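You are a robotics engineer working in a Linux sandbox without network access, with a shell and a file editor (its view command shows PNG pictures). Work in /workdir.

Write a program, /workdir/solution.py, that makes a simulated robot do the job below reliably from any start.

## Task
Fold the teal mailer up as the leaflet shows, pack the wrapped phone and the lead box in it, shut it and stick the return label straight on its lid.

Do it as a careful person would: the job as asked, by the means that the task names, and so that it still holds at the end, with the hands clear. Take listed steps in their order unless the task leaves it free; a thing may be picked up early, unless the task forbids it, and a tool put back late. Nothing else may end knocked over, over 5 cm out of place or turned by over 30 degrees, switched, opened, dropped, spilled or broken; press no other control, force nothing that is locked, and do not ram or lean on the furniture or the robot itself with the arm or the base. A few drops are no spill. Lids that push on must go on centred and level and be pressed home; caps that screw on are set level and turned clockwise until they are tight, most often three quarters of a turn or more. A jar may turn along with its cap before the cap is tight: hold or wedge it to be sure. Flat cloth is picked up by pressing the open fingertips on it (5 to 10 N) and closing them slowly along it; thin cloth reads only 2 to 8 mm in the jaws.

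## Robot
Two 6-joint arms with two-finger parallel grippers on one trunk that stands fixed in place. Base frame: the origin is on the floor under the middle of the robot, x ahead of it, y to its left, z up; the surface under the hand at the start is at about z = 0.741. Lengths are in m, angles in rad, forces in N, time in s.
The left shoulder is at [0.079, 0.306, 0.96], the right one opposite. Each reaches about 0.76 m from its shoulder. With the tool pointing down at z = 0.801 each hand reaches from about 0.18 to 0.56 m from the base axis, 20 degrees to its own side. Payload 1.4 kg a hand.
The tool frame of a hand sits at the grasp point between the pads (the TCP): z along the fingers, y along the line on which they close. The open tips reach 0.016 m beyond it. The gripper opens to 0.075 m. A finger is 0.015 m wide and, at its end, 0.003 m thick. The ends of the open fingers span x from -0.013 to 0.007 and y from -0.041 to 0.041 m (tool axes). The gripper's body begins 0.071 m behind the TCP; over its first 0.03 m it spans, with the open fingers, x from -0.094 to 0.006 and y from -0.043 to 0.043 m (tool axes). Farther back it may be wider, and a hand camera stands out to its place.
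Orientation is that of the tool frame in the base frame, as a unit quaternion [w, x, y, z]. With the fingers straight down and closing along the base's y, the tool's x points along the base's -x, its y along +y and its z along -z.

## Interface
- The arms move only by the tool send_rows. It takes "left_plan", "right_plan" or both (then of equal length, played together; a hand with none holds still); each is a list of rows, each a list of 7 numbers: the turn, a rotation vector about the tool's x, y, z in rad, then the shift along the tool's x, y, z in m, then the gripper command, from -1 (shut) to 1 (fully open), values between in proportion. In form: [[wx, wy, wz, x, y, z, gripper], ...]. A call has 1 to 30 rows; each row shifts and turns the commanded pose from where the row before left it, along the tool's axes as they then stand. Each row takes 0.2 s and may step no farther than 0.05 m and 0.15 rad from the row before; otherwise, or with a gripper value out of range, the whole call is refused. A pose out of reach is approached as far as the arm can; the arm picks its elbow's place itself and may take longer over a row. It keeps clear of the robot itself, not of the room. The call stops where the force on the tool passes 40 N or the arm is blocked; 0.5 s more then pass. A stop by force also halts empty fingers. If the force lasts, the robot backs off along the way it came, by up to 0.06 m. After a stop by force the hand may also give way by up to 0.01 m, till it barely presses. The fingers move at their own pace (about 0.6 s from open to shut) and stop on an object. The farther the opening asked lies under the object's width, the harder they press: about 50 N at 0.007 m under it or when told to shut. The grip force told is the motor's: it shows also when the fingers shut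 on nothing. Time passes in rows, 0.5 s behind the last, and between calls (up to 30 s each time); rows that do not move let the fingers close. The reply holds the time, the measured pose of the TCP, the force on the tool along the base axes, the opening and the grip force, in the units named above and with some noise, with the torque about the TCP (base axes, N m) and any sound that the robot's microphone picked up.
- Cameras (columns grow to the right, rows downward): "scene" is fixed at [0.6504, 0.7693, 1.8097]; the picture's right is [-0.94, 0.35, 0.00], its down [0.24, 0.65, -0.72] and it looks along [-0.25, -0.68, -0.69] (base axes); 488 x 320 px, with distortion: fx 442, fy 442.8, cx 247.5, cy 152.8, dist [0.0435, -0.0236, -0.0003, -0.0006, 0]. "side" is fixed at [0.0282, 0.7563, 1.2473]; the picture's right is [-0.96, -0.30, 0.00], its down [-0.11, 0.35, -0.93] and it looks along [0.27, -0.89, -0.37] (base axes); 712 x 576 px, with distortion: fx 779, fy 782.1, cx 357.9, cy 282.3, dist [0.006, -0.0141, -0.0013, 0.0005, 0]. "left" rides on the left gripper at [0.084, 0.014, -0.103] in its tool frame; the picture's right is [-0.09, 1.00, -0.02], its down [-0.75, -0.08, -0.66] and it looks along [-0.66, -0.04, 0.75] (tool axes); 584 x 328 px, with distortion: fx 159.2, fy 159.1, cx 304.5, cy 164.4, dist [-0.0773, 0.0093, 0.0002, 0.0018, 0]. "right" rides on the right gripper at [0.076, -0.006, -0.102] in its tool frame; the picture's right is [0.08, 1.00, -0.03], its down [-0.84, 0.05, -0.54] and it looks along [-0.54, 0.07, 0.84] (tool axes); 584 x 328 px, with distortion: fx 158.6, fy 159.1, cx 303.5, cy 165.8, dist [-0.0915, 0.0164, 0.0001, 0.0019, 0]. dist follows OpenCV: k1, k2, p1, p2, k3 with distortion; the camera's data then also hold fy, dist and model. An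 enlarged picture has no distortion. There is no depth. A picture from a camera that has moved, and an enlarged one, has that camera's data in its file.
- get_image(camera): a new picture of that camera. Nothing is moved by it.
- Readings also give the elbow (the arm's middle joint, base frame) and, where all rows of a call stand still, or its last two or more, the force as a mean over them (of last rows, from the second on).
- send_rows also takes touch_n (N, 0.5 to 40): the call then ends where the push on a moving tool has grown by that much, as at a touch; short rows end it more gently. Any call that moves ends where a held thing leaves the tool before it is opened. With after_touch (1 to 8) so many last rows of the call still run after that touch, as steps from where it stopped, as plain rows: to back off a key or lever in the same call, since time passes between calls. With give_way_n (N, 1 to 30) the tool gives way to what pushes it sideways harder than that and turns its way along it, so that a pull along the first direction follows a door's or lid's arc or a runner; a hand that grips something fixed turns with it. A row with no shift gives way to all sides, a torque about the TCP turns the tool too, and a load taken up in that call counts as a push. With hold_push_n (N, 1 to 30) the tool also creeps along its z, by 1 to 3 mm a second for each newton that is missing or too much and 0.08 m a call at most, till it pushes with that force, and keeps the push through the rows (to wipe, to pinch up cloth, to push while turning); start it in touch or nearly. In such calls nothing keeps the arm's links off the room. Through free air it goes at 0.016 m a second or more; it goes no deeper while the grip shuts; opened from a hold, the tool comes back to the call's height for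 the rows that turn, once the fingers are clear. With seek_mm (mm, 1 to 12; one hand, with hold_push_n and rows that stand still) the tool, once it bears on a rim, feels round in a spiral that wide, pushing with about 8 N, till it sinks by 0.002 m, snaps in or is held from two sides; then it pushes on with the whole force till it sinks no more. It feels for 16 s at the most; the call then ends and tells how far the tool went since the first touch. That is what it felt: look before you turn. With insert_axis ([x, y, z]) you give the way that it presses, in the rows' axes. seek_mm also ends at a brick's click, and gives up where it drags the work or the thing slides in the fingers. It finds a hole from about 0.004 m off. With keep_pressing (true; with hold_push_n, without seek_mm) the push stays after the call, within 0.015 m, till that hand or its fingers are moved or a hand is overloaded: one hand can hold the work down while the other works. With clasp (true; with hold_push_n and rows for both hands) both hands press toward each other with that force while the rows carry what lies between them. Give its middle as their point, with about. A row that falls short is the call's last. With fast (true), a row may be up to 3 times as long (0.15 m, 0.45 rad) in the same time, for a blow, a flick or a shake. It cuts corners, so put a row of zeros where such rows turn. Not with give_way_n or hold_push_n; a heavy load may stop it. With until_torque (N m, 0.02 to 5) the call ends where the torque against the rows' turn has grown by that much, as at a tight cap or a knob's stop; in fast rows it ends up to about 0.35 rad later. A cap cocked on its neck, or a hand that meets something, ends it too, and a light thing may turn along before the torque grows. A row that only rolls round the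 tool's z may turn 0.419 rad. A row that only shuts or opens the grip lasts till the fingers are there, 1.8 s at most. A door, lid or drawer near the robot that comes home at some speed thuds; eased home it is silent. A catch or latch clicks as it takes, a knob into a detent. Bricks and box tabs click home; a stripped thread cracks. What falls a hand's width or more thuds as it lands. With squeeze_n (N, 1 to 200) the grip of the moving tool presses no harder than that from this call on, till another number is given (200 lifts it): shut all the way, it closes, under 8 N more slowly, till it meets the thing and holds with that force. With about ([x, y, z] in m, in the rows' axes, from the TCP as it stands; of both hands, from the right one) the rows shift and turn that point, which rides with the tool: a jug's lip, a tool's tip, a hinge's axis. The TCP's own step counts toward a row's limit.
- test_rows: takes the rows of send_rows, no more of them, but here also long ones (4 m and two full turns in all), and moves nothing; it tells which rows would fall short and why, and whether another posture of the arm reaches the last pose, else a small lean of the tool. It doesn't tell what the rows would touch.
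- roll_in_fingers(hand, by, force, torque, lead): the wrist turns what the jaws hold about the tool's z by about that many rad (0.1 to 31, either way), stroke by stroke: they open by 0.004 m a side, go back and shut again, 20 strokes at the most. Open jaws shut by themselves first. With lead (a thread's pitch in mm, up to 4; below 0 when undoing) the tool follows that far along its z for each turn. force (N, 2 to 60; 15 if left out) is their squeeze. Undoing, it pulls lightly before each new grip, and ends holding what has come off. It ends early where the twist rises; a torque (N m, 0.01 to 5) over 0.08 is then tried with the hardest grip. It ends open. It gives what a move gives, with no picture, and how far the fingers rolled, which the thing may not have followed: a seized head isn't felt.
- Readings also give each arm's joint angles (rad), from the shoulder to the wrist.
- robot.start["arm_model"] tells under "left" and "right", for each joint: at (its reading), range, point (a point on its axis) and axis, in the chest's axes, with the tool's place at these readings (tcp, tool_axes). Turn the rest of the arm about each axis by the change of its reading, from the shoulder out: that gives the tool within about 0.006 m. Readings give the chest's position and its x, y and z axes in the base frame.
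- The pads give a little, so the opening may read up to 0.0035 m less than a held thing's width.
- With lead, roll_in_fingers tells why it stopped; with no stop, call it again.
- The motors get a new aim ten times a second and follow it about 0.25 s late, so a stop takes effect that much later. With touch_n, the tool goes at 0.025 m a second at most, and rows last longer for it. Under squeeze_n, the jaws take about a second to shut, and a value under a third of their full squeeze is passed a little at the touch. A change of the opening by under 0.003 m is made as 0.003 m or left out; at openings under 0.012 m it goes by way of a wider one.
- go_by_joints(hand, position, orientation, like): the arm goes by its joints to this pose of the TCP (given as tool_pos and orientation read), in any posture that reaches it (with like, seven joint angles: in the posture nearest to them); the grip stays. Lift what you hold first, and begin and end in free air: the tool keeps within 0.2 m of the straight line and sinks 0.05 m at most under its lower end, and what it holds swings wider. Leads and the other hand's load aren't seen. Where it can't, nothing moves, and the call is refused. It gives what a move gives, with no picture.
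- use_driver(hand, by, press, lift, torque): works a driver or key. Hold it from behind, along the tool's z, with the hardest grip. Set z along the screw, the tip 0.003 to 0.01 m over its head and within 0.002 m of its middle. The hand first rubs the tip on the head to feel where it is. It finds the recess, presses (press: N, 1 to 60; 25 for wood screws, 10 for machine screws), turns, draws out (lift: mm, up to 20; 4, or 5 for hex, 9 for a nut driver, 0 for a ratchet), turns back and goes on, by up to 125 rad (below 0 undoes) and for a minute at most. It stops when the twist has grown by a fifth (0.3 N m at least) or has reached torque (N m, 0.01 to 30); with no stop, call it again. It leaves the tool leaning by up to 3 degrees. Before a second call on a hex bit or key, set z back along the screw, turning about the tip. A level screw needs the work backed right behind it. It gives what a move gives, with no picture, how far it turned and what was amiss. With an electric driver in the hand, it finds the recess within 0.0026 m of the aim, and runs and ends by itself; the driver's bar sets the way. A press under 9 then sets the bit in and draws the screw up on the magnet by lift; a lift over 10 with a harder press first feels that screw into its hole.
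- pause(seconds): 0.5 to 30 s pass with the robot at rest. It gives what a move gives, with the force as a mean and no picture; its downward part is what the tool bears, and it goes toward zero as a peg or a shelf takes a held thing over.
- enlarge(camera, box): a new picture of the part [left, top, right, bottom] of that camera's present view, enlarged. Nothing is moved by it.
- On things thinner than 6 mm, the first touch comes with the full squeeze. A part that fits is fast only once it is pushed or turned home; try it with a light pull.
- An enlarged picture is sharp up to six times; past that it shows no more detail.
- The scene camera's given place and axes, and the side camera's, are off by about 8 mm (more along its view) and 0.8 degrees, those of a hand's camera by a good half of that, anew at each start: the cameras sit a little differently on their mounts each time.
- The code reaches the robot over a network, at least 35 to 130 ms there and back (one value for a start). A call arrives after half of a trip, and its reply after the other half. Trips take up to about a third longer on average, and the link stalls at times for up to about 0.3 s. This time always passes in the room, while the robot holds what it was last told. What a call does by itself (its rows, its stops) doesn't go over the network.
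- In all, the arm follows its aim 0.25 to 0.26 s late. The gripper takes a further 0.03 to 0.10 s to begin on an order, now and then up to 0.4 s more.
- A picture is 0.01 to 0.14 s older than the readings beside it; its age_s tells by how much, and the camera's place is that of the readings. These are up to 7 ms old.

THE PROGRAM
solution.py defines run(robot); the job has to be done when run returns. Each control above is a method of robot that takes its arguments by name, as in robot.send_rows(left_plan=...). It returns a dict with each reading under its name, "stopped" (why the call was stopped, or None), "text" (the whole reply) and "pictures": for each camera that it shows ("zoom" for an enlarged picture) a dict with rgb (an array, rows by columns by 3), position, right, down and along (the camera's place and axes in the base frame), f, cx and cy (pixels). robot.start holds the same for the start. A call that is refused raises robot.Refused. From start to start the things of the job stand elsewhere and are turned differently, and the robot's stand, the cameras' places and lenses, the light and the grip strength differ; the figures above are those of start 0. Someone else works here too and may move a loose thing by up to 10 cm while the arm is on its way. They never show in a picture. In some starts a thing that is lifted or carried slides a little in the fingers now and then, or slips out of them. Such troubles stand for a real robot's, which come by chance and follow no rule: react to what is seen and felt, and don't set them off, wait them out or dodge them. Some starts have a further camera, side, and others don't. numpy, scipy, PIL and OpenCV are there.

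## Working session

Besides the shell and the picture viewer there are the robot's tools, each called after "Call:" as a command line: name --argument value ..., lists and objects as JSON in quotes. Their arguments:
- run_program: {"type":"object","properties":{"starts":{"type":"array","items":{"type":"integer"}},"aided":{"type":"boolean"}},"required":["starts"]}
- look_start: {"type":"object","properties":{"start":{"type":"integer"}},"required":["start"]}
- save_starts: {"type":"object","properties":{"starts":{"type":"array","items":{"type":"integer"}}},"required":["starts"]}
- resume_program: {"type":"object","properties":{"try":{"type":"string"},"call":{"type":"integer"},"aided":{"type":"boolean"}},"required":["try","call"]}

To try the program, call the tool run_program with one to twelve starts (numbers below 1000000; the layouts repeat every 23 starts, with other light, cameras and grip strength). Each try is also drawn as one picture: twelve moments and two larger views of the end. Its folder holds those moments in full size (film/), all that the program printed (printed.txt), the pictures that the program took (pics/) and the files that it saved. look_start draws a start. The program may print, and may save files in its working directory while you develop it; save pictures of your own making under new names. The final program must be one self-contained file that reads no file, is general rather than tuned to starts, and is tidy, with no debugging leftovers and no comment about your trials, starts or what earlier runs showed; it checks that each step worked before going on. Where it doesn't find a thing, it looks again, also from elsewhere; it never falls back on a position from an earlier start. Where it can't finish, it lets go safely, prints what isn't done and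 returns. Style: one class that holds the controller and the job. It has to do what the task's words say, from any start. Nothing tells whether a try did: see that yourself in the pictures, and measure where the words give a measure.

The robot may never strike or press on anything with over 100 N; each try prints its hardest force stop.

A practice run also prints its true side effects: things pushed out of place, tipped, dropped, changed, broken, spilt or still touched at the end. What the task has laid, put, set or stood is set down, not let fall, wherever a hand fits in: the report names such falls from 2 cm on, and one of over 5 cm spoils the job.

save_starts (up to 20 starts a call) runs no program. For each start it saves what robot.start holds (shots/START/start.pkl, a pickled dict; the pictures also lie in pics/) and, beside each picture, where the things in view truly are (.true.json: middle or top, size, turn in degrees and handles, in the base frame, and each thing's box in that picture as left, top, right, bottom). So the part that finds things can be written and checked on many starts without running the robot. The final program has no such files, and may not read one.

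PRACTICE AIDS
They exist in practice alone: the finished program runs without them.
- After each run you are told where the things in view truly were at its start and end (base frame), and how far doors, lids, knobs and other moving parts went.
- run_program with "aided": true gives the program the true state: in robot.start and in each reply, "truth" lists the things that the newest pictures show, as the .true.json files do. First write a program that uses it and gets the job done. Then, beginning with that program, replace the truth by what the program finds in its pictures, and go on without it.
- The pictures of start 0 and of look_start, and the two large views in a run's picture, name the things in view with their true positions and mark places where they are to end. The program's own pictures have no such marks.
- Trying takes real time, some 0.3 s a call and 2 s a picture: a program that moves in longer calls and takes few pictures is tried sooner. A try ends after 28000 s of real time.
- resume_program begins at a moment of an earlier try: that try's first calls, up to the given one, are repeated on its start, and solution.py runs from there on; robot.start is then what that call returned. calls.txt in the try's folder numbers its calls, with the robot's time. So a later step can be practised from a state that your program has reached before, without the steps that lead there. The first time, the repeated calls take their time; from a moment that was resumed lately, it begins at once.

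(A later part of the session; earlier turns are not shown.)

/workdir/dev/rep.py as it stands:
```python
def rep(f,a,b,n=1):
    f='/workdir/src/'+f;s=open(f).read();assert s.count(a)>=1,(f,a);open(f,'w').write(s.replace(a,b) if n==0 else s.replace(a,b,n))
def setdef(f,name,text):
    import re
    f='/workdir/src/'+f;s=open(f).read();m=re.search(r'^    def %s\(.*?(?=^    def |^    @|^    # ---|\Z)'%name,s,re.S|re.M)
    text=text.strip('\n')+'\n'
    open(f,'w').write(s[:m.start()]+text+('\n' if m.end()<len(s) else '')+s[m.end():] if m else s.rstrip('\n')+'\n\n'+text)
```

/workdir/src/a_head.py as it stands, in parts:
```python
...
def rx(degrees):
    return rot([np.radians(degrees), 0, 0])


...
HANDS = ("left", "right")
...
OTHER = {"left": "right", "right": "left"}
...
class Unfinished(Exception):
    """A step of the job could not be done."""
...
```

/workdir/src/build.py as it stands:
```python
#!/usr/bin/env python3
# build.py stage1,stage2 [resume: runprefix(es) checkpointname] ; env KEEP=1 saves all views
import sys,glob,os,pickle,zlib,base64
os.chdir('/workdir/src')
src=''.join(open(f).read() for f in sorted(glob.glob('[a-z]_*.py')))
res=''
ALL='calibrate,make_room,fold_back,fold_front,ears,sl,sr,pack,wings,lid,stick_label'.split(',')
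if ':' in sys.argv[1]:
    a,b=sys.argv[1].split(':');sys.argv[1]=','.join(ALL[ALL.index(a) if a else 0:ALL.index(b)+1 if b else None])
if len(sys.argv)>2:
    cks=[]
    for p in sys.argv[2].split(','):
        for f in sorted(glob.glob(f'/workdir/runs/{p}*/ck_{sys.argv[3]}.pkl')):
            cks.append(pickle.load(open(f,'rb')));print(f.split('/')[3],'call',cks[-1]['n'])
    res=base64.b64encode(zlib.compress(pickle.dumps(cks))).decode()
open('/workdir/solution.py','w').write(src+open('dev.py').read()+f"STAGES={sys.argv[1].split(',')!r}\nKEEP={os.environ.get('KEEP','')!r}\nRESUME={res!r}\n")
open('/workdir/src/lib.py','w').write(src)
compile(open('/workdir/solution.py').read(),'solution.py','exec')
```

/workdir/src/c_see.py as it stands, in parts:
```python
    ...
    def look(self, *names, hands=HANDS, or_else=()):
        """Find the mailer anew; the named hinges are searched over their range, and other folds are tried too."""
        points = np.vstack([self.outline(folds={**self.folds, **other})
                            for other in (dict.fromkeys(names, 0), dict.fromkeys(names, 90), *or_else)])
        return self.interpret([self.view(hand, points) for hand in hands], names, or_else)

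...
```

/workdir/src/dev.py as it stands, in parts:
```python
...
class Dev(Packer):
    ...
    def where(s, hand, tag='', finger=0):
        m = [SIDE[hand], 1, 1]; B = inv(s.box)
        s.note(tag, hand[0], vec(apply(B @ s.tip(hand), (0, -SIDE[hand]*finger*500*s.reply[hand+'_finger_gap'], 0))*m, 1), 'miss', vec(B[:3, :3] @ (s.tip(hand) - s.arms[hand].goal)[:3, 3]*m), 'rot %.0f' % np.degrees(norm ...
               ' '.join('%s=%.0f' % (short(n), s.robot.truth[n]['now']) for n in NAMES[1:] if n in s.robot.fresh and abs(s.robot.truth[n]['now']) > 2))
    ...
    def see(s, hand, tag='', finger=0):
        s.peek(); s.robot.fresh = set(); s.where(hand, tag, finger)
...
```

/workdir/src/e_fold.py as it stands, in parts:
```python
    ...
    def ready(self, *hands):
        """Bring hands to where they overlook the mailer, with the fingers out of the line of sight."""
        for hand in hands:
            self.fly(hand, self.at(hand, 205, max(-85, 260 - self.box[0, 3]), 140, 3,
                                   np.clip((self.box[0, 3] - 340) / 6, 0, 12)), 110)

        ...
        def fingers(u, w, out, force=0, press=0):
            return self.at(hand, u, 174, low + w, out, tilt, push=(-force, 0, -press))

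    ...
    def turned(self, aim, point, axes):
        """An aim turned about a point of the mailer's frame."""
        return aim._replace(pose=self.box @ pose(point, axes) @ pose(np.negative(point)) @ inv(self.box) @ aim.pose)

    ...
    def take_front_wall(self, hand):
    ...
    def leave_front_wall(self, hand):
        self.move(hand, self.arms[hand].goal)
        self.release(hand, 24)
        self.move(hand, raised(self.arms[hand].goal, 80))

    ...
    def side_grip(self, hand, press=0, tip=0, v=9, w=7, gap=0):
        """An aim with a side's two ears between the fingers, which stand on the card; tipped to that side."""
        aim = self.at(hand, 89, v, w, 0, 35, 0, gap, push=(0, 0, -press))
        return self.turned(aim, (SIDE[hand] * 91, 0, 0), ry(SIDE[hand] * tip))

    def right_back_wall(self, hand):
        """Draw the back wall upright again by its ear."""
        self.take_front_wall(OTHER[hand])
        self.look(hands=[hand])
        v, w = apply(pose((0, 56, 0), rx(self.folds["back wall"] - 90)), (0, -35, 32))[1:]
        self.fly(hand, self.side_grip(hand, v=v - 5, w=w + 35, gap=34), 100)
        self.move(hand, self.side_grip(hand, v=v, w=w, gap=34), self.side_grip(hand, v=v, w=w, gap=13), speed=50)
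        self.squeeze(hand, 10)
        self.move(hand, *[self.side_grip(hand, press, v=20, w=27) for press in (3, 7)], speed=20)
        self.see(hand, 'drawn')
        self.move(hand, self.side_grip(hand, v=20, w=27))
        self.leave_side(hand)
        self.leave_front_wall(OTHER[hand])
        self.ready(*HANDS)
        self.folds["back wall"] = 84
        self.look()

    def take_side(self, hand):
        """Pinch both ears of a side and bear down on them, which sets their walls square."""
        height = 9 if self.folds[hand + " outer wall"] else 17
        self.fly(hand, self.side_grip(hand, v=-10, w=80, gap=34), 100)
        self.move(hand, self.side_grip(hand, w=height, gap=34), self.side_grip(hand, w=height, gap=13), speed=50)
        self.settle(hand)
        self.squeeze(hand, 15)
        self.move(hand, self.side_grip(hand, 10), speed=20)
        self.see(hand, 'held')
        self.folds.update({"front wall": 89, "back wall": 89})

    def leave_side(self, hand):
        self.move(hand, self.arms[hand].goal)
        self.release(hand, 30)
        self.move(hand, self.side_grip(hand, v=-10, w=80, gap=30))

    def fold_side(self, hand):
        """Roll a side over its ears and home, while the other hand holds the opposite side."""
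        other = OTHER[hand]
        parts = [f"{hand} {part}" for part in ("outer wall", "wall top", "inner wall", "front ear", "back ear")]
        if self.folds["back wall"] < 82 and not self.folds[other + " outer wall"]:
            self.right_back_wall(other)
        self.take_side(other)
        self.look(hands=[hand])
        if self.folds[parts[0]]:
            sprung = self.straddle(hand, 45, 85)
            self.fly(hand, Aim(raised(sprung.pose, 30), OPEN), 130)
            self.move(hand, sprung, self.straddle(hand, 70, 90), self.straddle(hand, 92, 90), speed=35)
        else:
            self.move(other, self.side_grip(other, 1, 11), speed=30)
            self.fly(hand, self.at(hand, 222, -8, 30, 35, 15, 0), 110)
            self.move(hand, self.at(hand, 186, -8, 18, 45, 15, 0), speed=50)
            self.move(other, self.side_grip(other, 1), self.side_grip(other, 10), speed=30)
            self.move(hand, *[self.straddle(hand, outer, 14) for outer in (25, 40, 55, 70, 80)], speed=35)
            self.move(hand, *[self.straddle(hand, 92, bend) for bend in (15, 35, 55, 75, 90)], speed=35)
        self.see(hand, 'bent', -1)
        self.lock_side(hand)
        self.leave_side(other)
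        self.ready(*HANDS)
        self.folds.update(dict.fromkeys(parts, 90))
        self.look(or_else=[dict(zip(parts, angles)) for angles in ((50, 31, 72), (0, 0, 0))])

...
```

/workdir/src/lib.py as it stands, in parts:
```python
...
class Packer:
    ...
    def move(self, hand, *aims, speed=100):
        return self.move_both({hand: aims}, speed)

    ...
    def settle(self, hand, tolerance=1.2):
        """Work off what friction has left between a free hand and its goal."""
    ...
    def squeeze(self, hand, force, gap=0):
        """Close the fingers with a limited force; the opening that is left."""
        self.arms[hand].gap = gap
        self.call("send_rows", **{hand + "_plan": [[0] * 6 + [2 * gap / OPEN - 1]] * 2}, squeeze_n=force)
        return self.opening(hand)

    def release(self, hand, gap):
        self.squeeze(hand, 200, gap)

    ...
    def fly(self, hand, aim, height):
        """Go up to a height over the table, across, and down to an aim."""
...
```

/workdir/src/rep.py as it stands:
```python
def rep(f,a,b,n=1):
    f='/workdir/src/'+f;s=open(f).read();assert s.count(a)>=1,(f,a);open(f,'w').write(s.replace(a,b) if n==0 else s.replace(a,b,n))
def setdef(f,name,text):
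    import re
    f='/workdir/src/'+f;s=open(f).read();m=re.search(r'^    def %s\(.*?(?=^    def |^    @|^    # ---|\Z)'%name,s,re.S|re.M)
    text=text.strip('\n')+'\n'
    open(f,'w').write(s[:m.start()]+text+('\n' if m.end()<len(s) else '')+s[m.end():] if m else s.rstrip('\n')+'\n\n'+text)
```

Call:
run_program --starts '[5,8,10,12,19,20]' --aided true

```text
start 5: the program ran to its end; ended at 797 s after 516 calls; force stops 0; side effects: none; picture: runs/092_start5/film.png
truly, at the start (base frame, m): teal mailer middle [0.491, 0.044, 0.747], turned -100.0 degrees; wrapped phone middle [0.649, 0.201, 0.756], turned -59.0 degrees; teal mailer inside top [0.495, 0.043, 0.748], turned -100.0 degrees; lead box middle [0.503, 0.232, 0.758], turned 179.0 degrees; return label middle [0.56, -0.257, 0.821], turned -119.0 degrees; teal mailer right front ear middle [0.39, -0.053, 0.748], turned to -0.0 degrees (shut 90.0, open 0.0); teal mailer right inner wall middle [0.46, -0.136, 0.747], turned to -0.0 degrees (shut 90.0, open 0.0); teal mailer right wall top middle [0.465, -0.105, 0.747], turned to -0.0 degrees (shut 90.0, open 0.0); teal mailer right outer wall middle [0.471, -0.074, 0.747], turned to -0.0 degrees (shut 90.0, open 0.0); teal mailer front wall middle [0.408, 0.058, 0.747], turned to 0.0 degrees (shut 90.0, open 0.0); teal mailer right back ear middle [0.554, -0.082, 0.747], turned to 0.0 degrees (shut 90.0, open 0.0); teal mailer back wall middle [0.575, 0.029, 0.747], turned to -0.0 degrees (shut 90.0, open 0.0); teal mailer left front ear middle [0.428, 0.169, 0.747], turned to -0.0 degrees (shut 90.0, open 0.0); label feeder middle [0.593, -0.275, 0.784], turned -119.0 degrees; teal mailer right lid wing middle [0.641, -0.088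, 0.748], turned to 0.0 degrees (shut 90.0, open 0.0); teal mailer left outer wall middle [0.512, 0.162, 0.747], turned to -0.0 degrees (shut 90.0, open 0.0)
truly, at the end (base frame, m): teal mailer middle [0.462, 0.091, 0.747], turned -96.0 degrees; wrapped phone middle [0.521, 0.401, 0.755], turned -89.0 degrees; teal mailer inside top [0.466, 0.091, 0.748], turned -96.0 degrees; lead box middle [0.418, 0.413, 0.756], turned -91.0 degrees; return label middle [0.56, -0.257, 0.821], turned -119.0 degrees; teal mailer left wall top middle [0.476, 0.218, 0.796], turned to 28.3 degrees (shut 90.0, open 0.0); teal mailer left inner wall middle [0.473, 0.192, 0.809], turned to 75.8 degrees (shut 90.0, open 0.0); teal mailer right front ear middle [0.419, 0.005, 0.777], turned to 84.6 degrees (shut 90.0, open 0.0); teal mailer right inner wall middle [0.442, -0.09, 0.748], turned to 0.9 degrees (shut 90.0, open 0.0); teal mailer left front ear middle [0.439, 0.185, 0.777], turned to 86.2 degrees (shut 90.0, open 0.0); teal mailer right wall top middle [0.446, -0.059, 0.748], turned to 0.8 degrees (shut 90.0, open 0.0); teal mailer left outer wall middle [0.474, 0.2, 0.77], turned to 51.7 degrees (shut 90.0, open 0.0); teal mailer right lid wing middle [0.519, -0.02, 0.861], turned to -1.0 degrees (shut 90.0, open 0.0); teal mailer left lid wing middle [0.543, 0.187, 0.861], turned to -6.1 degrees (shut 90.0, open 0.0); teal mailer right outer wall middle [0.449, -0.028, 0.747], turned to -0.0 degrees (shut 90.0, open 0.0); teal mailer right back ear middle [0.486, -0.001, 0.777], turned to 87.2 degrees (shut 90.0, open 0.0)
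truly, parts that move: teal mailer right front ear turns from 90 (shut) to 0 (open) degrees: -0 at the start, -21.2 to 146.3 on the way, 84.6 at the end; teal mailer right inner wall turns from 90 (shut) to 0 (open) degrees: -0 at the start, -0 to 2.4 on the way, 0.9 at the end; teal mailer right wall top turns from 90 (shut) to 0 (open) degrees: -0 at the start, -0 to 2.9 on the way, 0.8 at the end; teal mailer right outer wall turns from 90 (shut) to 0 (open) degrees: -0 at the start, -0 to 10.5 on the way, -0 at the end; teal mailer front wall turns from 90 (shut) to 0 (open) degrees: 0 at the start, 0 to 146.9 on the way, 85.4 at the end; teal mailer right back ear turns from 90 (shut) to 0 (open) degrees: 0 at the start, -10.2 to 151.6 on the way, 87.2 at the end; teal mailer back wall turns from 90 (shut) to 0 (open) degrees: -0 at the start, -0 to 150.9 on the way, 84.5 at the end; teal mailer left front ear turns from 90 (shut) to 0 (open) degrees: -0 at the start, -21.2 to 151.3 on the way, 86.2 at the end

start 8: the program ran to its end; ended at 765 s after 504 calls; force stops 0; side effects: none; picture: runs/092_start8/film.png
truly, at the start (base frame, m): teal mailer middle [0.427, 0.056, 0.742], turned -88.0 degrees; wrapped phone middle [0.575, 0.261, 0.75], turned -164.0 degrees; teal mailer inside top [0.431, 0.057, 0.743], turned -88.0 degrees; lead box middle [0.397, 0.365, 0.751], turned -67.0 degrees; return label middle [0.566, -0.201, 0.816], turned -99.0 degrees; teal mailer left front ear middle [0.34, 0.166, 0.742], turned to -0.0 degrees (shut 90.0, open 0.0); teal mailer left inner wall middle [0.421, 0.238, 0.742], turned to 0.0 degrees (shut 90.0, open 0.0); teal mailer left wall top middle [0.422, 0.208, 0.742], turned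 to 0.0 degrees (shut 90.0, open 0.0); teal mailer left outer wall middle [0.423, 0.176, 0.742], turned to -0.0 degrees (shut 90.0, open 0.0); teal mailer right front ear middle [0.348, -0.06, 0.742], turned to -0.0 degrees (shut 90.0, open 0.0); teal mailer front wall middle [0.343, 0.053, 0.742], turned to 0.0 degrees (shut 90.0, open 0.0); teal mailer left back ear middle [0.506, 0.172, 0.742], turned to 0.0 degrees (shut 90.0, open 0.0); teal mailer right outer wall middle [0.432, -0.064, 0.742], turned to -0.0 degrees (shut 90.0, open 0.0); teal mailer right wall top middle [0.433, -0.095, 0.742], turned to 0.0 degrees (shut 90.0, open 0.0); teal mailer right inner wall middle [0.434, -0.126, 0.742], turned to 0.0 degrees (shut 90.0, open 0.0); teal mailer back wall middle [0.512, 0.06, 0.742], turned to -0.0 degrees (shut 90.0, open 0.0)
truly, at the end (base frame, m): teal mailer middle [0.441, 0.089, 0.742], turned -97.0 degrees; wrapped phone middle [0.452, 0.429, 0.75], turned -90.0 degrees; teal mailer inside top [0.445, 0.088, 0.743], turned -97.0 degrees; lead box middle [0.35, 0.424, 0.751], turned 90.0 degrees; return label middle [0.566, -0.201, 0.816], turned -99.0 degrees; teal mailer left inner wall middle [0.455, 0.204, 0.814], turned to 74.4 degrees (shut 90.0, open 0.0); teal mailer left wall top middle [0.457, 0.218, 0.789], turned to -0.6 degrees (shut 90.0, open 0.0); teal mailer right inner wall middle [0.419, -0.092, 0.743], turned to 0.7 degrees (shut 90.0, open 0.0); teal mailer right front ear middle [0.396, 0.003, 0.772], turned to 85.2 degrees (shut 90.0, open 0.0); teal mailer left front ear middle [0.418, 0.183, 0.772], turned to 85.9 degrees (shut 90.0, open 0.0); teal mailer right wall top middle [0.423, -0.061, 0.742], turned to 0.7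 degrees (shut 90.0, open 0.0); teal mailer right lid wing middle [0.498, -0.023, 0.856], turned to -0.9 degrees (shut 90.0, open 0.0); teal mailer left outer wall middle [0.455, 0.198, 0.765], turned to 49.8 degrees (shut 90.0, open 0.0); teal mailer right outer wall middle [0.426, -0.03, 0.742], turned to 0.0 degrees (shut 90.0, open 0.0); teal mailer right back ear middle [0.465, -0.006, 0.772], turned to 82.8 degrees (shut 90.0, open 0.0); teal mailer left lid wing middle [0.524, 0.184, 0.856], turned to -3.0 degrees (shut 90.0, open 0.0)
truly, parts that move: teal mailer left front ear turns from 90 (shut) to 0 (open) degrees: -0 at the start, -18.7 to 150.6 on the way, 85.9 at the end; teal mailer left inner wall turns from 90 (shut) to 0 (open) degrees: 0 at the start, 0 to 139.5 on the way, 74.4 at the end; teal mailer left wall top turns from 90 (shut) to 0 (open) degrees: 0 at the start, -7.7 to 54.8 on the way, -0.6 at the end; teal mailer left outer wall turns from 90 (shut) to 0 (open) degrees: -0 at the start, -1.3 to 90.5 on the way, 49.8 at the end; teal mailer right front ear turns from 90 (shut) to 0 (open) degrees: -0 at the start, -18.7 to 147.5 on the way, 85.2 at the end; teal mailer front wall turns from 90 (shut) to 0 (open) degrees: 0 at the start, 0 to 146.1 on the way, 84.6 at the end; teal mailer left back ear turns from 90 (shut) to 0 (open) degrees: 0 at the start, -17.4 to 144.8 on the way, 83.1 at the end; teal mailer right outer wall turns from 90 (shut) to 0 (open) degrees: -0 at the start, -0 to 13.6 on the way, 0 at the end

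start 10: the program ran to its end; ended at 142 s after 153 calls; force stops 0; side effects: none; picture: runs/092_start10/film.png
truly, at the start (base frame, m): teal mailer middle [0.239, -0.046, 0.75], turned -109.0 degrees; wrapped phone middle [0.479, 0.112, 0.757], turned 96.0 degrees; teal mailer inside top [0.243, -0.047, 0.751], turned -109.0 degrees; lead box middle [0.39, 0.148, 0.759], turned -112.0 degrees; return label middle [0.481, -0.386, 0.824], turned -92.0 degrees; teal mailer left inner wall middle [0.3, 0.126, 0.75], turned to 0.0 degrees (shut 90.0, open 0.0); teal mailer left wall top middle [0.289, 0.097, 0.75], turned to 0.0 degrees (shut 90.0, open 0.0); teal mailer left outer wall middle [0.279, 0.068, 0.75], turned to -0.0 degrees (shut 90.0, open 0.0); teal mailer left back ear middle [0.355, 0.033, 0.75], turned to 0.0 degrees (shut 90.0, open 0.0); teal mailer right back ear middle [0.281, -0.18, 0.75], turned to 0.0 degrees (shut 90.0, open 0.0); teal mailer left front ear middle [0.198, 0.089, 0.75], turned to -0.0 degrees (shut 90.0, open 0.0); teal mailer back wall middle [0.32, -0.074, 0.75], turned to -0.0 degrees (shut 90.0, open 0.0); teal mailer right lid wing middle [0.366, -0.2, 0.75], turned to 0.0 degrees (shut 90.0, open 0.0); teal mailer right outer wall middle [0.2, -0.159, 0.75], turned to -0.0 degrees (shut 90.0, open 0.0); teal mailer lid middle [0.399, -0.101, 0.75], turned to -0.0 degrees (shut 90.0, open 0.0); teal mailer right wall top middle [0.189, -0.188, 0.75], turned to 0.0 degrees (shut 90.0, open 0.0)
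truly, at the end (base frame, m): teal mailer middle [0.239, -0.046, 0.75], turned -109.0 degrees; wrapped phone middle [0.479, 0.112, 0.757], turned 96.0 degrees; teal mailer inside top [0.243, -0.047, 0.751], turned -109.0 degrees; lead box middle [0.39, 0.148, 0.759], turned -112.0 degrees; return label middle [0.481, -0.386, 0.824], turned -92.0 degrees; teal mailer right lid wing middle [0.366, -0.2, 0.75], turned to 0.0 degrees (shut 90.0, open 0.0); teal mailer right back ear middle [0.281, -0.18, 0.75], turned to 0.0 degrees (shut 90.0, open 0.0); teal mailer left inner wall middle [0.3, 0.126, 0.75], turned to 0.0 degrees (shut 90.0, open 0.0); teal mailer left wall top middle [0.289, 0.097, 0.75], turned to 0.0 degrees (shut 90.0, open 0.0); teal mailer lid middle [0.399, -0.101, 0.75], turned to -0.0 degrees (shut 90.0, open 0.0); teal mailer right outer wall middle [0.2, -0.159, 0.75], turned to -0.0 degrees (shut 90.0, open 0.0); teal mailer right wall top middle [0.189, -0.188, 0.75], turned to 0.0 degrees (shut 90.0, open 0.0); teal mailer back wall middle [0.32, -0.074, 0.75], turned to -0.0 degrees (shut 90.0, open 0.0); teal mailer right inner wall middle [0.179, -0.218, 0.75], turned to 0.0 degrees (shut 90.0, open 0.0); teal mailer left outer wall middle [0.279, 0.068, 0.75], turned to -0.0 degrees (shut 90.0, open 0.0); teal mailer tuck flap middle [0.475, -0.128, 0.75], turned to -0.0 degrees (shut 90.0, open 0.0)
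truly, parts that move: teal mailer left inner wall turns from 90 (shut) to 0 (open) degrees: 0 at the start, 0 to 0 on the way, 0 at the end; teal mailer left wall top turns from 90 (shut) to 0 (open) degrees: 0 at the start, 0 to 0 on the way, 0 at the end; teal mailer left outer wall turns from 90 (shut) to 0 (open) degrees: -0 at the start, -0 to -0 on the way, -0 at the end; teal mailer left back ear turns from 90 (shut) to 0 (open) degrees: 0 at the start, 0 to 0 on the way, 0 at the end; teal mailer right back ear turns from 90 (shut) to 0 (open) degrees: 0 at the start, 0 to 0 on the way, 0 at the end; teal mailer left front ear turns from 90 (shut) to 0 (open) degrees: -0 at the start, -0 to -0 on the way, -0 at the end; teal mailer back wall turns from 90 (shut) to 0 (open) degrees: -0 at the start, -0 to -0 on the way, -0 at the end; teal mailer right lid wing turns from 90 (shut) to 0 (open) degrees: 0 at the start, 0 to 0 on the way, 0 at the end

start 12: the program ran to its end; ended at 772 s after 513 calls; force stops 0; side effects: none; picture: runs/092_start12/film.png
truly, at the start (base frame, m): teal mailer middle [0.407, -0.17, 0.747], turned -101.0 degrees; wrapped phone middle [0.289, 0.092, 0.755], turned 88.0 degrees; teal mailer inside top [0.411, -0.171, 0.748], turned -101.0 degrees; lead box middle [0.562, 0.126, 0.756], turned -24.0 degrees; return label middle [0.534, -0.435, 0.821], turned -103.0 degrees; teal mailer right front ear middle [0.304, -0.265, 0.747], turned to -0.0 degrees (shut 90.0, open 0.0); teal mailer left front ear middle [0.347, -0.043, 0.747], turned to -0.0 degrees (shut 90.0, open 0.0); teal mailer right outer wall middle [0.385, -0.288, 0.747], turned to -0.0 degrees (shut 90.0, open 0.0); teal mailer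 right wall top middle [0.379, -0.319, 0.747], turned to 0.0 degrees (shut 90.0, open 0.0); teal mailer right inner wall middle [0.373, -0.349, 0.747], turned to 0.0 degrees (shut 90.0, open 0.0); teal mailer front wall middle [0.324, -0.154, 0.747], turned to 0.0 degrees (shut 90.0, open 0.0); teal mailer left wall top middle [0.436, -0.022, 0.747], turned to 0.0 degrees (shut 90.0, open 0.0); teal mailer left inner wall middle [0.442, 0.009, 0.747], turned to 0.0 degrees (shut 90.0, open 0.0); teal mailer left outer wall middle [0.43, -0.052, 0.747], turned to -0.0 degrees (shut 90.0, open 0.0); teal mailer right back ear middle [0.468, -0.297, 0.747], turned to 0.0 degrees (shut 90.0, open 0.0); teal mailer back wall middle [0.491, -0.186, 0.747], turned to -0.0 degrees (shut 90.0, open 0.0)
truly, at the end (base frame, m): teal mailer middle [0.44, 0.04, 0.747], turned -94.0 degrees; wrapped phone middle [0.432, 0.379, 0.755], turned 90.0 degrees; teal mailer inside top [0.443, 0.039, 0.748], turned -94.0 degrees; lead box middle [0.333, 0.377, 0.756], turned -89.0 degrees; return label middle [0.534, -0.435, 0.821], turned -103.0 degrees; teal mailer left inner wall middle [0.448, 0.156, 0.82], turned to 72.9 degrees (shut 90.0, open 0.0); teal mailer left wall top middle [0.449, 0.169, 0.794], turned to -1.9 degrees (shut 90.0, open 0.0); teal mailer right inner wall middle [0.427, -0.142, 0.748], turned to 0.8 degrees (shut 90.0, open 0.0); teal mailer left front ear middle [0.413, 0.132, 0.776], turned to 85.4 degrees (shut 90.0, open 0.0); teal mailer right front ear middle [0.4, -0.049, 0.776], turned to 83.1 degrees (shut 90.0, open 0.0); teal mailer left outer wall middle [0.447, 0.149, 0.77], turned to 50.0 degrees (shut 90.0, open 0.0); teal mailer right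 wall top middle [0.429, -0.111, 0.747], turned to 0.8 degrees (shut 90.0, open 0.0); teal mailer right lid wing middle [0.498, -0.069, 0.862], turned to -0.6 degrees (shut 90.0, open 0.0); teal mailer left lid wing middle [0.515, 0.138, 0.861], turned to -6.2 degrees (shut 90.0, open 0.0); teal mailer right outer wall middle [0.431, -0.08, 0.747], turned to 0.0 degrees (shut 90.0, open 0.0); teal mailer left back ear middle [0.48, 0.128, 0.777], turned to 83.3 degrees (shut 90.0, open 0.0)
truly, parts that move: teal mailer right front ear turns from 90 (shut) to 0 (open) degrees: -0 at the start, -27.7 to 145.6 on the way, 83.1 at the end; teal mailer left front ear turns from 90 (shut) to 0 (open) degrees: -0 at the start, -27.7 to 149.5 on the way, 85.4 at the end; teal mailer right outer wall turns from 90 (shut) to 0 (open) degrees: -0 at the start, -0 to 12.2 on the way, 0 at the end; teal mailer right wall top turns from 90 (shut) to 0 (open) degrees: 0 at the start, 0 to 2.7 on the way, 0.8 at the end; teal mailer right inner wall turns from 90 (shut) to 0 (open) degrees: 0 at the start, 0 to 2.4 on the way, 0.8 at the end; teal mailer front wall turns from 90 (shut) to 0 (open) degrees: 0 at the start, 0 to 150.2 on the way, 87 at the end; teal mailer left wall top turns from 90 (shut) to 0 (open) degrees: 0 at the start, -7.9 to 55 on the way, -1.9 at the end; teal mailer left inner wall turns from 90 (shut) to 0 (open) degrees: 0 at the start, 0 to 132.1 on the way, 72.9 at the end

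start 19: the program ran to its end; ended at 180 s after 179 calls; force stops 0; side effects: none; picture: runs/092_start19/film.png
truly, at the start (base frame, m): teal mailer middle [0.451, -0.035, 0.749], turned -102.0 degrees; wrapped phone middle [0.607, 0.134, 0.757], turned -123.0 degrees; teal mailer inside top [0.455, -0.035, 0.75], turned -102.0 degrees; lead box middle [0.342, 0.175, 0.757], turned -96.0 degrees; return label middle [0.564, -0.318, 0.823], turned -109.0 degrees; teal mailer left front ear middle [0.392, 0.093, 0.749], turned to -0.0 degrees (shut 90.0, open 0.0); teal mailer right front ear middle [0.346, -0.128, 0.749], turned to -0.0 degrees (shut 90.0, open 0.0); teal mailer front wall middle [0.368, -0.017, 0.749], turned to 0.0 degrees (shut 90.0, open 0.0); teal mailer right wall top middle [0.42, -0.183, 0.749], turned to -0.0 degrees (shut 90.0, open 0.0); teal mailer right outer wall middle [0.426, -0.152, 0.749], turned to -0.0 degrees (shut 90.0, open 0.0); teal mailer right inner wall middle [0.413, -0.213, 0.749], turned to -0.0 degrees (shut 90.0, open 0.0); teal mailer left outer wall middle [0.475, 0.083, 0.749], turned to -0.0 degrees (shut 90.0, open 0.0); teal mailer left wall top middle [0.482, 0.113, 0.749], turned to -0.0 degrees (shut 90.0, open 0.0); teal mailer left inner wall middle [0.488, 0.144, 0.749], turned to -0.0 degrees (shut 90.0, open 0.0); teal mailer right back ear middle [0.509, -0.162, 0.749], turned to 0.0 degrees (shut 90.0, open 0.0); teal mailer left back ear middle [0.556, 0.059, 0.749], turned to -0.0 degrees (shut 90.0, open 0.0)
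truly, at the end (base frame, m): teal mailer middle [0.451, -0.035, 0.749], turned -102.0 degrees; wrapped phone middle [0.607, 0.134, 0.757], turned -123.0 degrees; teal mailer inside top [0.455, -0.035, 0.75], turned -102.0 degrees; lead box middle [0.342, 0.175, 0.757], turned -96.0 degrees; return label middle [0.564, -0.318, 0.823], turned -109.0 degrees; teal mailer right inner wall middle [0.413, -0.213, 0.749], turned to -0.0 degrees (shut 90.0, open 0.0); teal mailer right front ear middle [0.346, -0.128, 0.749], turned to -0.0 degrees (shut 90.0, open 0.0); teal mailer right wall top middle [0.42, -0.183, 0.749], turned to -0.0 degrees (shut 90.0, open 0.0); teal mailer right outer wall middle [0.426, -0.152, 0.749], turned to -0.0 degrees (shut 90.0, open 0.0); teal mailer left front ear middle [0.392, 0.093, 0.749], turned to -0.0 degrees (shut 90.0, open 0.0); teal mailer left inner wall middle [0.488, 0.144, 0.749], turned to -0.0 degrees (shut 90.0, open 0.0); teal mailer left wall top middle [0.482, 0.113, 0.749], turned to -0.0 degrees (shut 90.0, open 0.0); teal mailer right back ear middle [0.509, -0.162, 0.749], turned to 0.0 degrees (shut 90.0, open 0.0); teal mailer left outer wall middle [0.475, 0.083, 0.749], turned to -0.0 degrees (shut 90.0, open 0.0); teal mailer front wall middle [0.368, -0.017, 0.749], turned to 0.0 degrees (shut 90.0, open 0.0); teal mailer back wall middle [0.534, -0.052, 0.749], turned to -0.0 degrees (shut 90.0, open 0.0)
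truly, parts that move: teal mailer left front ear turns from 90 (shut) to 0 (open) degrees: -0 at the start, -0 to -0 on the way, -0 at the end; teal mailer right front ear turns from 90 (shut) to 0 (open) degrees: -0 at the start, -0 to -0 on the way, -0 at the end; teal mailer front wall turns from 90 (shut) to 0 (open) degrees: 0 at the start, 0 to 0 on the way, 0 at the end; teal mailer right wall top turns from 90 (shut) to 0 (open) degrees: -0 at the start, -0 to -0 on the way, -0 at the end; teal mailer right outer wall turns from 90 (shut) to 0 (open) degrees: -0 at the start, -0 to -0 on the way, -0 at the end; teal mailer right inner wall turns from 90 (shut) to 0 (open) degrees: -0 at the start, -0 to -0 on the way, -0 at the end; teal mailer left outer wall turns from 90 (shut) to 0 (open) degrees: -0 at the start, -0 to -0 on the way, -0 at the end; teal mailer left wall top turns from 90 (shut) to 0 (open) degrees: -0 at the start, -0 to -0 on the way, -0 at the end

start 20: the program ran to its end; ended at 795 s after 508 calls; force stops 0; side effects: none; picture: runs/092_start20/film.png
truly, at the start (base frame, m): teal mailer middle [0.253, -0.022, 0.741], turned -91.0 degrees; wrapped phone middle [0.479, 0.209, 0.748], turned 27.0 degrees; teal mailer inside top [0.257, -0.022, 0.742], turned -91.0 degrees; lead box middle [0.288, 0.254, 0.75], turned 178.0 degrees; return label middle [0.376, -0.322, 0.815], turned -71.0 degrees; teal mailer left inner wall middle [0.257, 0.161, 0.741], turned to 0.0 degrees (shut 90.0, open 0.0); teal mailer left back ear middle [0.339, 0.09, 0.741], turned to 0.0 degrees (shut 90.0, open 0.0); teal mailer right back ear middle [0.334, -0.136, 0.741], turned to 0.0 degrees (shut 90.0, open 0.0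); teal mailer left wall top middle [0.256, 0.13, 0.741], turned to 0.0 degrees (shut 90.0, open 0.0); teal mailer right outer wall middle [0.251, -0.142, 0.741], turned to -0.0 degrees (shut 90.0, open 0.0); teal mailer right wall top middle [0.25, -0.173, 0.741], turned to 0.0 degrees (shut 90.0, open 0.0); teal mailer left outer wall middle [0.255, 0.098, 0.741], turned to -0.0 degrees (shut 90.0, open 0.0); teal mailer left lid wing middle [0.426, 0.079, 0.741], turned to 0.0 degrees (shut 90.0, open 0.0); teal mailer right inner wall middle [0.25, -0.204, 0.741], turned to 0.0 degrees (shut 90.0, open 0.0); teal mailer back wall middle [0.338, -0.023, 0.741], turned to -0.0 degrees (shut 90.0, open 0.0); teal mailer right lid wing middle [0.422, -0.129, 0.741], turned to 0.0 degrees (shut 90.0, open 0.0)
truly, at the end (base frame, m): teal mailer middle [0.441, 0.094, 0.741], turned -96.0 degrees; wrapped phone middle [0.402, 0.42, 0.748], turned 89.0 degrees; teal mailer inside top [0.445, 0.094, 0.742], turned -96.0 degrees; lead box middle [0.304, 0.423, 0.75], turned -91.0 degrees; return label middle [0.376, -0.322, 0.815], turned -71.0 degrees; teal mailer left inner wall middle [0.453, 0.205, 0.811], turned to 71.8 degrees (shut 90.0, open 0.0); teal mailer left wall top middle [0.454, 0.223, 0.788], turned to 9.2 degrees (shut 90.0, open 0.0); teal mailer right inner wall middle [0.422, -0.087, 0.742], turned to 0.7 degrees (shut 90.0, open 0.0); teal mailer right front ear middle [0.399, 0.008, 0.77], turned to 85.0 degrees (shut 90.0, open 0.0); teal mailer right wall top middle [0.426, -0.056, 0.741], turned to 0.7 degrees (shut 90.0, open 0.0); teal mailer right lid wing middle [0.499, -0.016, 0.855], turned to -0.9 degrees (shut 90.0, open 0.0); teal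 mailer left front ear middle [0.417, 0.187, 0.77], turned to 88.1 degrees (shut 90.0, open 0.0); teal mailer right outer wall middle [0.429, -0.025, 0.741], turned to 0.0 degrees (shut 90.0, open 0.0); teal mailer left outer wall middle [0.452, 0.203, 0.763], turned to 50.3 degrees (shut 90.0, open 0.0); teal mailer right back ear middle [0.466, 0.001, 0.771], turned to 84.7 degrees (shut 90.0, open 0.0); teal mailer left lid wing middle [0.52, 0.191, 0.855], turned to -0.4 degrees (shut 90.0, open 0.0)
truly, parts that move: teal mailer left inner wall turns from 90 (shut) to 0 (open) degrees: 0 at the start, 0 to 125 on the way, 71.8 at the end; teal mailer left back ear turns from 90 (shut) to 0 (open) degrees: 0 at the start, -17.2 to 146.1 on the way, 84.1 at the end; teal mailer right back ear turns from 90 (shut) to 0 (open) degrees: 0 at the start, -7.4 to 148.5 on the way, 84.7 at the end; teal mailer left wall top turns from 90 (shut) to 0 (open) degrees: 0 at the start, -10.4 to 91.7 on the way, 9.2 at the end; teal mailer right outer wall turns from 90 (shut) to 0 (open) degrees: -0 at the start, -0 to 13.3 on the way, 0 at the end; teal mailer right wall top turns from 90 (shut) to 0 (open) degrees: 0 at the start, 0 to 2.9 on the way, 0.7 at the end; teal mailer left outer wall turns from 90 (shut) to 0 (open) degrees: -0 at the start, -0 to 90.4 on the way, 50.3 at the end; teal mailer left lid wing turns from 90 (shut) to 0 (open) degrees: 0 at the start, -24.9 to 38.9 on the way, -0.4 at the end
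```

```bash
cd /workdir; dev/S '092_start[58]' ears zzz . 130 | grep -v drawn; dev/S '092_start12' ears zzz . 130 | head -14;  dev/S '092_start20' ears zzz . 130 | head -14; dev/S '092_start1[09]' '' zzz . 200
```

```text
# 092_start5
[334] look 260 0.61 [457.  99.] -91.7 fw=88(89) bw=66(66) lfe=78(86)
[340]  (2,-1,0) yaw -0 fw=89 bw=86 lfe=86
[353] look 411 0.48 [456. 100.] -91.7 fw=84 bw=84 lfe=78(86)
[359]  (1,-2,0) yaw -0 fw=92 bw=91 rfe=89
[359] held r (89.9,5.2,5.6) miss (1,-4,-1) F (-1,-1,12) gap 1.7 
[360] look 282 0.66 [453. 102.] -91.8 fw=91(92) bw=91(91) rfe=80(89)
[370]  (5,1,0) yaw -0 fw=92 lfe=90 lW=-6 low=90 lwt=26 liw=64 rfe=90
[370] bent l (42.1,-3.1,67.4) miss (-4,5,8) F (0,0,4) gap 55.1 
[379]  (4,2,0) yaw -1 fw=92 lfe=90 low=90 lwt=55 liw=125 rfe=89
[379] down l (86.8,-11.3,12.7) miss (-4,-9,-5) F (0,1,16) gap 6.1 
[387]  (4,2,0) yaw -1 fw=92 lfe=90 low=90 lwt=55 liw=125 rfe=89
[387] down l (88.4,-15.1,9.9) miss (-3,-13,-8) F (-0,1,19) gap 5.8 
[395]  (4,2,0) yaw -1 fw=92 lfe=90 low=90 lwt=55 liw=125 rfe=89
[395] down l (89.5,-18.5,4.7) miss (-2,-16,-13) F (-1,-1,26) gap 5.5 
[409] look 466 0.58 [455.  98.] -92.6 fw=85 bw=84
[416]  (2,0,0) yaw -1 fw=92 bw=92 rfe=89
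[416] held r (90.2,5.8,4.5) miss (1,-3,-3) F (-0,-1,13) gap 1.7 
[417] look 262 0.65 [455.  97.] -93.5 fw=90(92) bw=91(92) rfe=80(89)
[423]  (1,1,0) yaw -0 fw=92 low=81 rfe=89
[423] bent l (49.5,-7.7,58.7) miss (3,-0,-0) F (3,2,1) gap 53.4 
[432]  (1,1,0) yaw -0 fw=92 low=90 lwt=55 liw=125 rfe=90
[432] down l (89.1,-8.9,11.7) miss (-2,-7,-6) F (-2,2,11) gap 6.1 
[440]  (1,1,0) yaw -0 fw=92 low=90 lwt=55 liw=124 rfe=90
[440] down l (90.5,-10.7,7.8) miss (-1,-9,-10) F (-1,0,15) gap 6.1 
[448]  (1,1,0) yaw -0 fw=92 low=90 lwt=56 liw=124 rfe=90
[448] down l (91.9,-14.1,3.9) miss (1,-12,-14) F (-2,2,19) gap 5.5 
[462] look 401 0.50 [457.  99.] -93.6 fw=84 bw=84
[469]  (-1,2,0) yaw -2 fw=92 bw=92 rfe=88
[469] held r (90.2,6.8,5.4) miss (1,-2,-2) F (-1,-2,14) gap 1.7 
[470] look 269 0.67 [459. 100.] -95.7 fw=90(92) bw=91(92) rfe=80(88)
[476]  (0,-1,0) yaw -0 fw=92 low=78 liw=79 rfe=88
[476] bent l (50.3,-8.3,57.2) miss (4,-1,-2) F (3,4,-0) gap 54.2 
[485]  (1,1,0) yaw -0 fw=92 low=90 lwt=55 liw=125 rfe=88
[485] down l (89.4,-13.0,11.3) miss (-2,-11,-7) F (0,0,16) gap 6.1 
[493]  (1,1,0) yaw -0 fw=92 low=90 lwt=55 liw=125 rfe=88
[493] down l (90.9,-14.4,10.0) miss (-0,-12,-8) F (1,-1,19) gap 5.8 
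[501]  (1,1,0) yaw -0 fw=92 low=90 lwt=55 liw=125 rfe=88
[501] down l (90.9,-20.3,2.7) miss (-0,-18,-15) F (-0,-2,25) gap 5.5 
[515] look 389 0.49 [461.  99.] -96.3 fw=84 bw=84
[515] FAILED Unfinished('the left outer wall would not stay folded') [('sl', 1586), ('insist', 1557)]
# 092_start8
[334] look 275 0.64 [440. 100.] -92.1 fw=88(89) bw=64(64)
[340]  (1,-1,0) yaw 0 fw=89 bw=86 rbe=90
[353] look 655 0.76 [439. 100.] -92.2 fw=83 bw=83
[362]  (1,-0,0) yaw 1 fw=92 bw=91 rbe=90
[362] held r (89.9,6.0,3.8) miss (1,-3,-3) F (-0,-2,11) gap 1.8 
[363] look 283 0.66 [438. 100.] -91.4 fw=91(92) bw=92(91) rbe=81(90)
[373]  (5,2,0) yaw 0 lfe=90 lbe=90 low=90 lwt=20 liw=73 rbe=90
[373] bent l (43.9,-3.9,65.5) miss (-2,4,5) F (-0,0,3) gap 55.9 
[383]  (3,2,0) yaw -1 fw=92 lfe=90 lbe=90 low=90 lwt=54 liw=125 rbe=89
[383] down l (87.0,-9.2,12.2) miss (-4,-7,-6) F (-2,1,13) gap 6.3 
[391]  (3,2,0) yaw -1 fw=92 lfe=90 lbe=90 low=90 lwt=55 liw=125 rbe=89
[391] down l (87.6,-11.4,11.1) miss (-3,-9,-7) F (-0,2,15) gap 5.9 
[399]  (3,2,0) yaw -1 fw=91 lfe=90 lbe=90 low=90 lwt=55 liw=125 rbe=89
[399] down l (89.1,-16.8,5.3) miss (-2,-15,-13) F (0,-1,25) gap 5.6 
[413] look 468 0.58 [439.  97.] -92.2 fw=83 bw=83
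[421]  (-0,0,0) yaw -1 fw=92 bw=89 rbe=89
[421] held r (89.3,7.3,5.9) miss (0,-2,-1) F (-0,-2,13) gap 1.8 
[422] look 238 0.59 [439.  96.] -93.1 fw=91(92) bw=88(89) rbe=81(89)
[428]  (-1,1,0) yaw 0 fw=92 low=78 liw=79 rbe=89
[428] bent l (49.5,-8.3,58.4) miss (4,-1,-1) F (2,-0,1) gap 54.9 
[437]  (-0,1,0) yaw 0 fw=92 low=90 lwt=54 liw=125 rbe=90
[437] down l (89.9,-10.1,10.7) miss (-1,-8,-7) F (-0,1,12) gap 6.2 
[445]  (-0,1,0) yaw 0 fw=92 low=90 lwt=55 liw=125 rbe=90
[445] down l (90.3,-12.6,9.4) miss (-1,-11,-9) F (0,-0,18) gap 5.9 
[453]  (-0,1,0) yaw 0 fw=92 low=90 lwt=55 liw=125 rbe=90
[453] down l (91.0,-17.5,4.2) miss (0,-16,-14) F (0,1,23) gap 5.6 
[467] look 551 0.69 [440.  96.] -93.1 fw=83 bw=83
[475]  (1,2,0) yaw 0 fw=92 bw=92 rbe=90
[475] held r (90.4,7.6,4.5) miss (1,-1,-2) F (-2,-1,12) gap 2.0 
[476] look 233 0.58 [441.  94.] -93.6 fw=90(92) bw=92(92) rbe=81(90)
[482]  (-1,0,0) yaw 1 low=68 liw=83 rbe=90
[482] bent l (53.9,-7.2,57.4) miss (8,0,-2) F (2,1,2) gap 55.4 
[503] look 521 0.65 [448.  87.] -97.7 fw=83 bw=84 lwt=31(-1)
[503] FAILED Unfinished('the left outer wall would not stay folded') [('sl', 1586), ('insist', 1557)]
# 092_start12
[341] look 258 0.60 [429.  56.] -91.2 fw=88(88) bw=72(72)
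[347]  (2,-0,0) yaw 0 fw=88 bw=92
[347] drawn r (87.8,14.4,23.4) miss (-1,-6,-4) F (0,-1,11) gap 1.8 
[360] look 484 0.56 [427.  57.] -91.5 fw=86 bw=84
[369]  (4,1,0) yaw -1 fw=92 bw=91
[369] held r (87.5,5.4,7.4) miss (-2,-4,0) F (-0,1,12) gap 1.8 
[370] look 289 0.68 [428.  56.] -92.0 fw=91(92) bw=90(91)
[380]  (7,1,0) yaw 0 lfe=90 lbe=90 lW=-6 low=90 lwt=26 liw=66
[380] bent l (40.5,-3.3,65.7) miss (-6,5,6) F (0,1,3) gap 55.0 
[389]  (7,2,0) yaw 0 fw=92 lfe=90 lbe=90 low=90 lwt=54 liw=125
[389] down l (84.3,-9.6,8.5) miss (-7,-8,-9) F (-3,2,10) gap 6.2 
[397]  (7,2,0) yaw 0 fw=92 lfe=90 lbe=90 low=90 lwt=55 liw=125
[397] down l (85.7,-13.3,5.8) miss (-5,-11,-12) F (-3,1,14) gap 5.9 
# 092_start20
[343] look 270 0.63 [428. 100.] -89.6 fw=88(89) bw=64(64)
[349]  (1,1,0) yaw -0 fw=89 bw=77 rbe=91
[349] drawn r (88.7,25.7,32.7) miss (-0,6,6) F (-0,1,4) gap 1.8 
[362] look 603 0.70 [430. 100.] -89.7 fw=84 bw=76
[372]  (0,2,0) yaw -0 fw=92 bw=84 rbe=90
[372] held r (89.1,6.1,4.5) miss (0,-3,-3) F (1,-3,14) gap 1.8 
[373] look 266 0.62 [430. 102.] -89.9 fw=91(92) bw=83(84)
[383]  (3,2,0) yaw -0 fw=92 lbe=89 low=89 lwt=78 liw=15 rbe=91
[383] bent l (44.9,-5.7,62.9) miss (-1,2,3) F (1,0,4) gap 55.9 
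[394]  (2,3,0) yaw -1 fw=91 lbe=90 low=90 lwt=76 liw=105 rbe=91
[394] down l (88.4,-12.1,12.3) miss (-3,-10,-6) F (-1,-2,22) gap 6.2 
[402]  (2,3,0) yaw -1 fw=91 lbe=90 low=90 lwt=76 liw=105 rbe=91
[402] down l (89.8,-18.0,5.9) miss (-1,-16,-12) F (-0,-1,26) gap 5.7 
# 092_start10
[31] cal left 11 [1.  0.6 1.2 0.9 0.7 1.1 0.8 0.7 0.9 0.8 1.4] [240.3 -47.2 752.3] -109.5
[57] cal right 12 [0.9 1.3 1.2 0.9 1.6 0.6 1.1 1.8 1.7 0.9 0.9 0.9] [254.8 -46.  747.7] -109.4
[58] gauge [ 8.6 -0.6  0. ]
[58]  [248. -47.] -109.4 
[152] FAILED Unfinished('the return label could not be found') [('make_room', 1562), ('find_label', 1475), ('survey', 894)]
# 092_start19
[31] cal left 12 [1.7 1.4 4.3 5.1 4.6 1.3 2.5 2.1 2.4 1.9 1.9 2.1] [447.1 -33.5 740.8] -101.3
[57] cal right 12 [1.4 1.2 1.9 2.1 3.7 1.3 6.  1.3 1.2 1.2 0.8 1.1] [440.4 -31.2 743.9] -102.0
[58] gauge [-7.3  2.7 -6.6]
[58]  [444. -32.] -101.7 
[84] found 0.80 label err (-0.8,4.1,0.2) 0.4 
[178] FAILED Unfinished('the wrapped phone could not be found') [('make_room', 1567), ('clear_away', 978), ('survey', 894)]
```

```bash
cd /workdir/src; python3 - <<'E'
from rep import *
setdef('e_fold.py','right_back_wall','''
    def right_back_wall(self, hand):
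        """Draw the back wall upright again by its ear."""
        def ear(angle, gap=0, press=0, w=32):
            return self.turned(self.side_grip(hand, press, v=21, w=w, gap=gap), (0, 56, 0), rx(angle - 90))

        self.take_front_wall(OTHER[hand])
        self.look(hands=[hand])
        start = self.folds["back wall"]
        self.fly(hand, ear(start, 34, w=65), 100)
        self.move(hand, ear(start, 34), ear(start, 13), speed=50)
        self.squeeze(hand, 10)
        self.move(hand, ear(84, press=3), ear(94, press=6), speed=20)
        self.see(hand, 'drawn')
        self.move(hand, ear(90))
        self.leave_side(hand)
        self.leave_front_wall(OTHER[hand])
        self.ready(*HANDS)
        self.folds["back wall"] = 84
        self.look()
''')
setdef('e_fold.py','take_side','''
    def take_side(self, hand):
        """Pinch both ears of a side, and bear down on the base.

        The ears sink with the fingers. The opposite side rolls home only if that leaves their walls just short of square.
        """
        loose = not self.folds[hand + " outer wall"]
        height = 13 if loose else 9
        self.fly(hand, self.side_grip(hand, v=-10, w=80, gap=34), 100)
        self.move(hand, self.side_grip(hand, w=height, gap=34), speed=50)
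        for _ in range(6):
            self.move(hand, self.side_grip(hand, w=height, gap=13), speed=50)
            self.settle(hand, 0.8)
            self.where(hand, 'set %.1f' % height)
            self.squeeze(hand, 15)
            self.move(hand, self.side_grip(hand, 10), speed=20)
            self.folds.update({"front wall": 88, "back wall": 88})
            self.look(hands=[OTHER[hand]])
            low, high = sorted(self.folds[end + " wall"] for end in ("front", "back"))
            if not loose or low > 84 and high < 89.5:
                return
            height += np.clip(87 - high, -3, 0) if high >= 89.5 else np.clip(87 - low, 0, 3)
            self.move(hand, self.side_grip(hand))
            self.release(hand, 13)
        raise Unfinished("the front and back walls could not be held square")
''')
rep('e_fold.py','''        self.take_side(other)
        self.look(hands=[hand])
''','''        self.take_side(other)
''')
E
./build.py sl: 092 ears
```

```text
092_start12 call 333
092_start20 call 336
092_start5 call 325
092_start8 call 324
```

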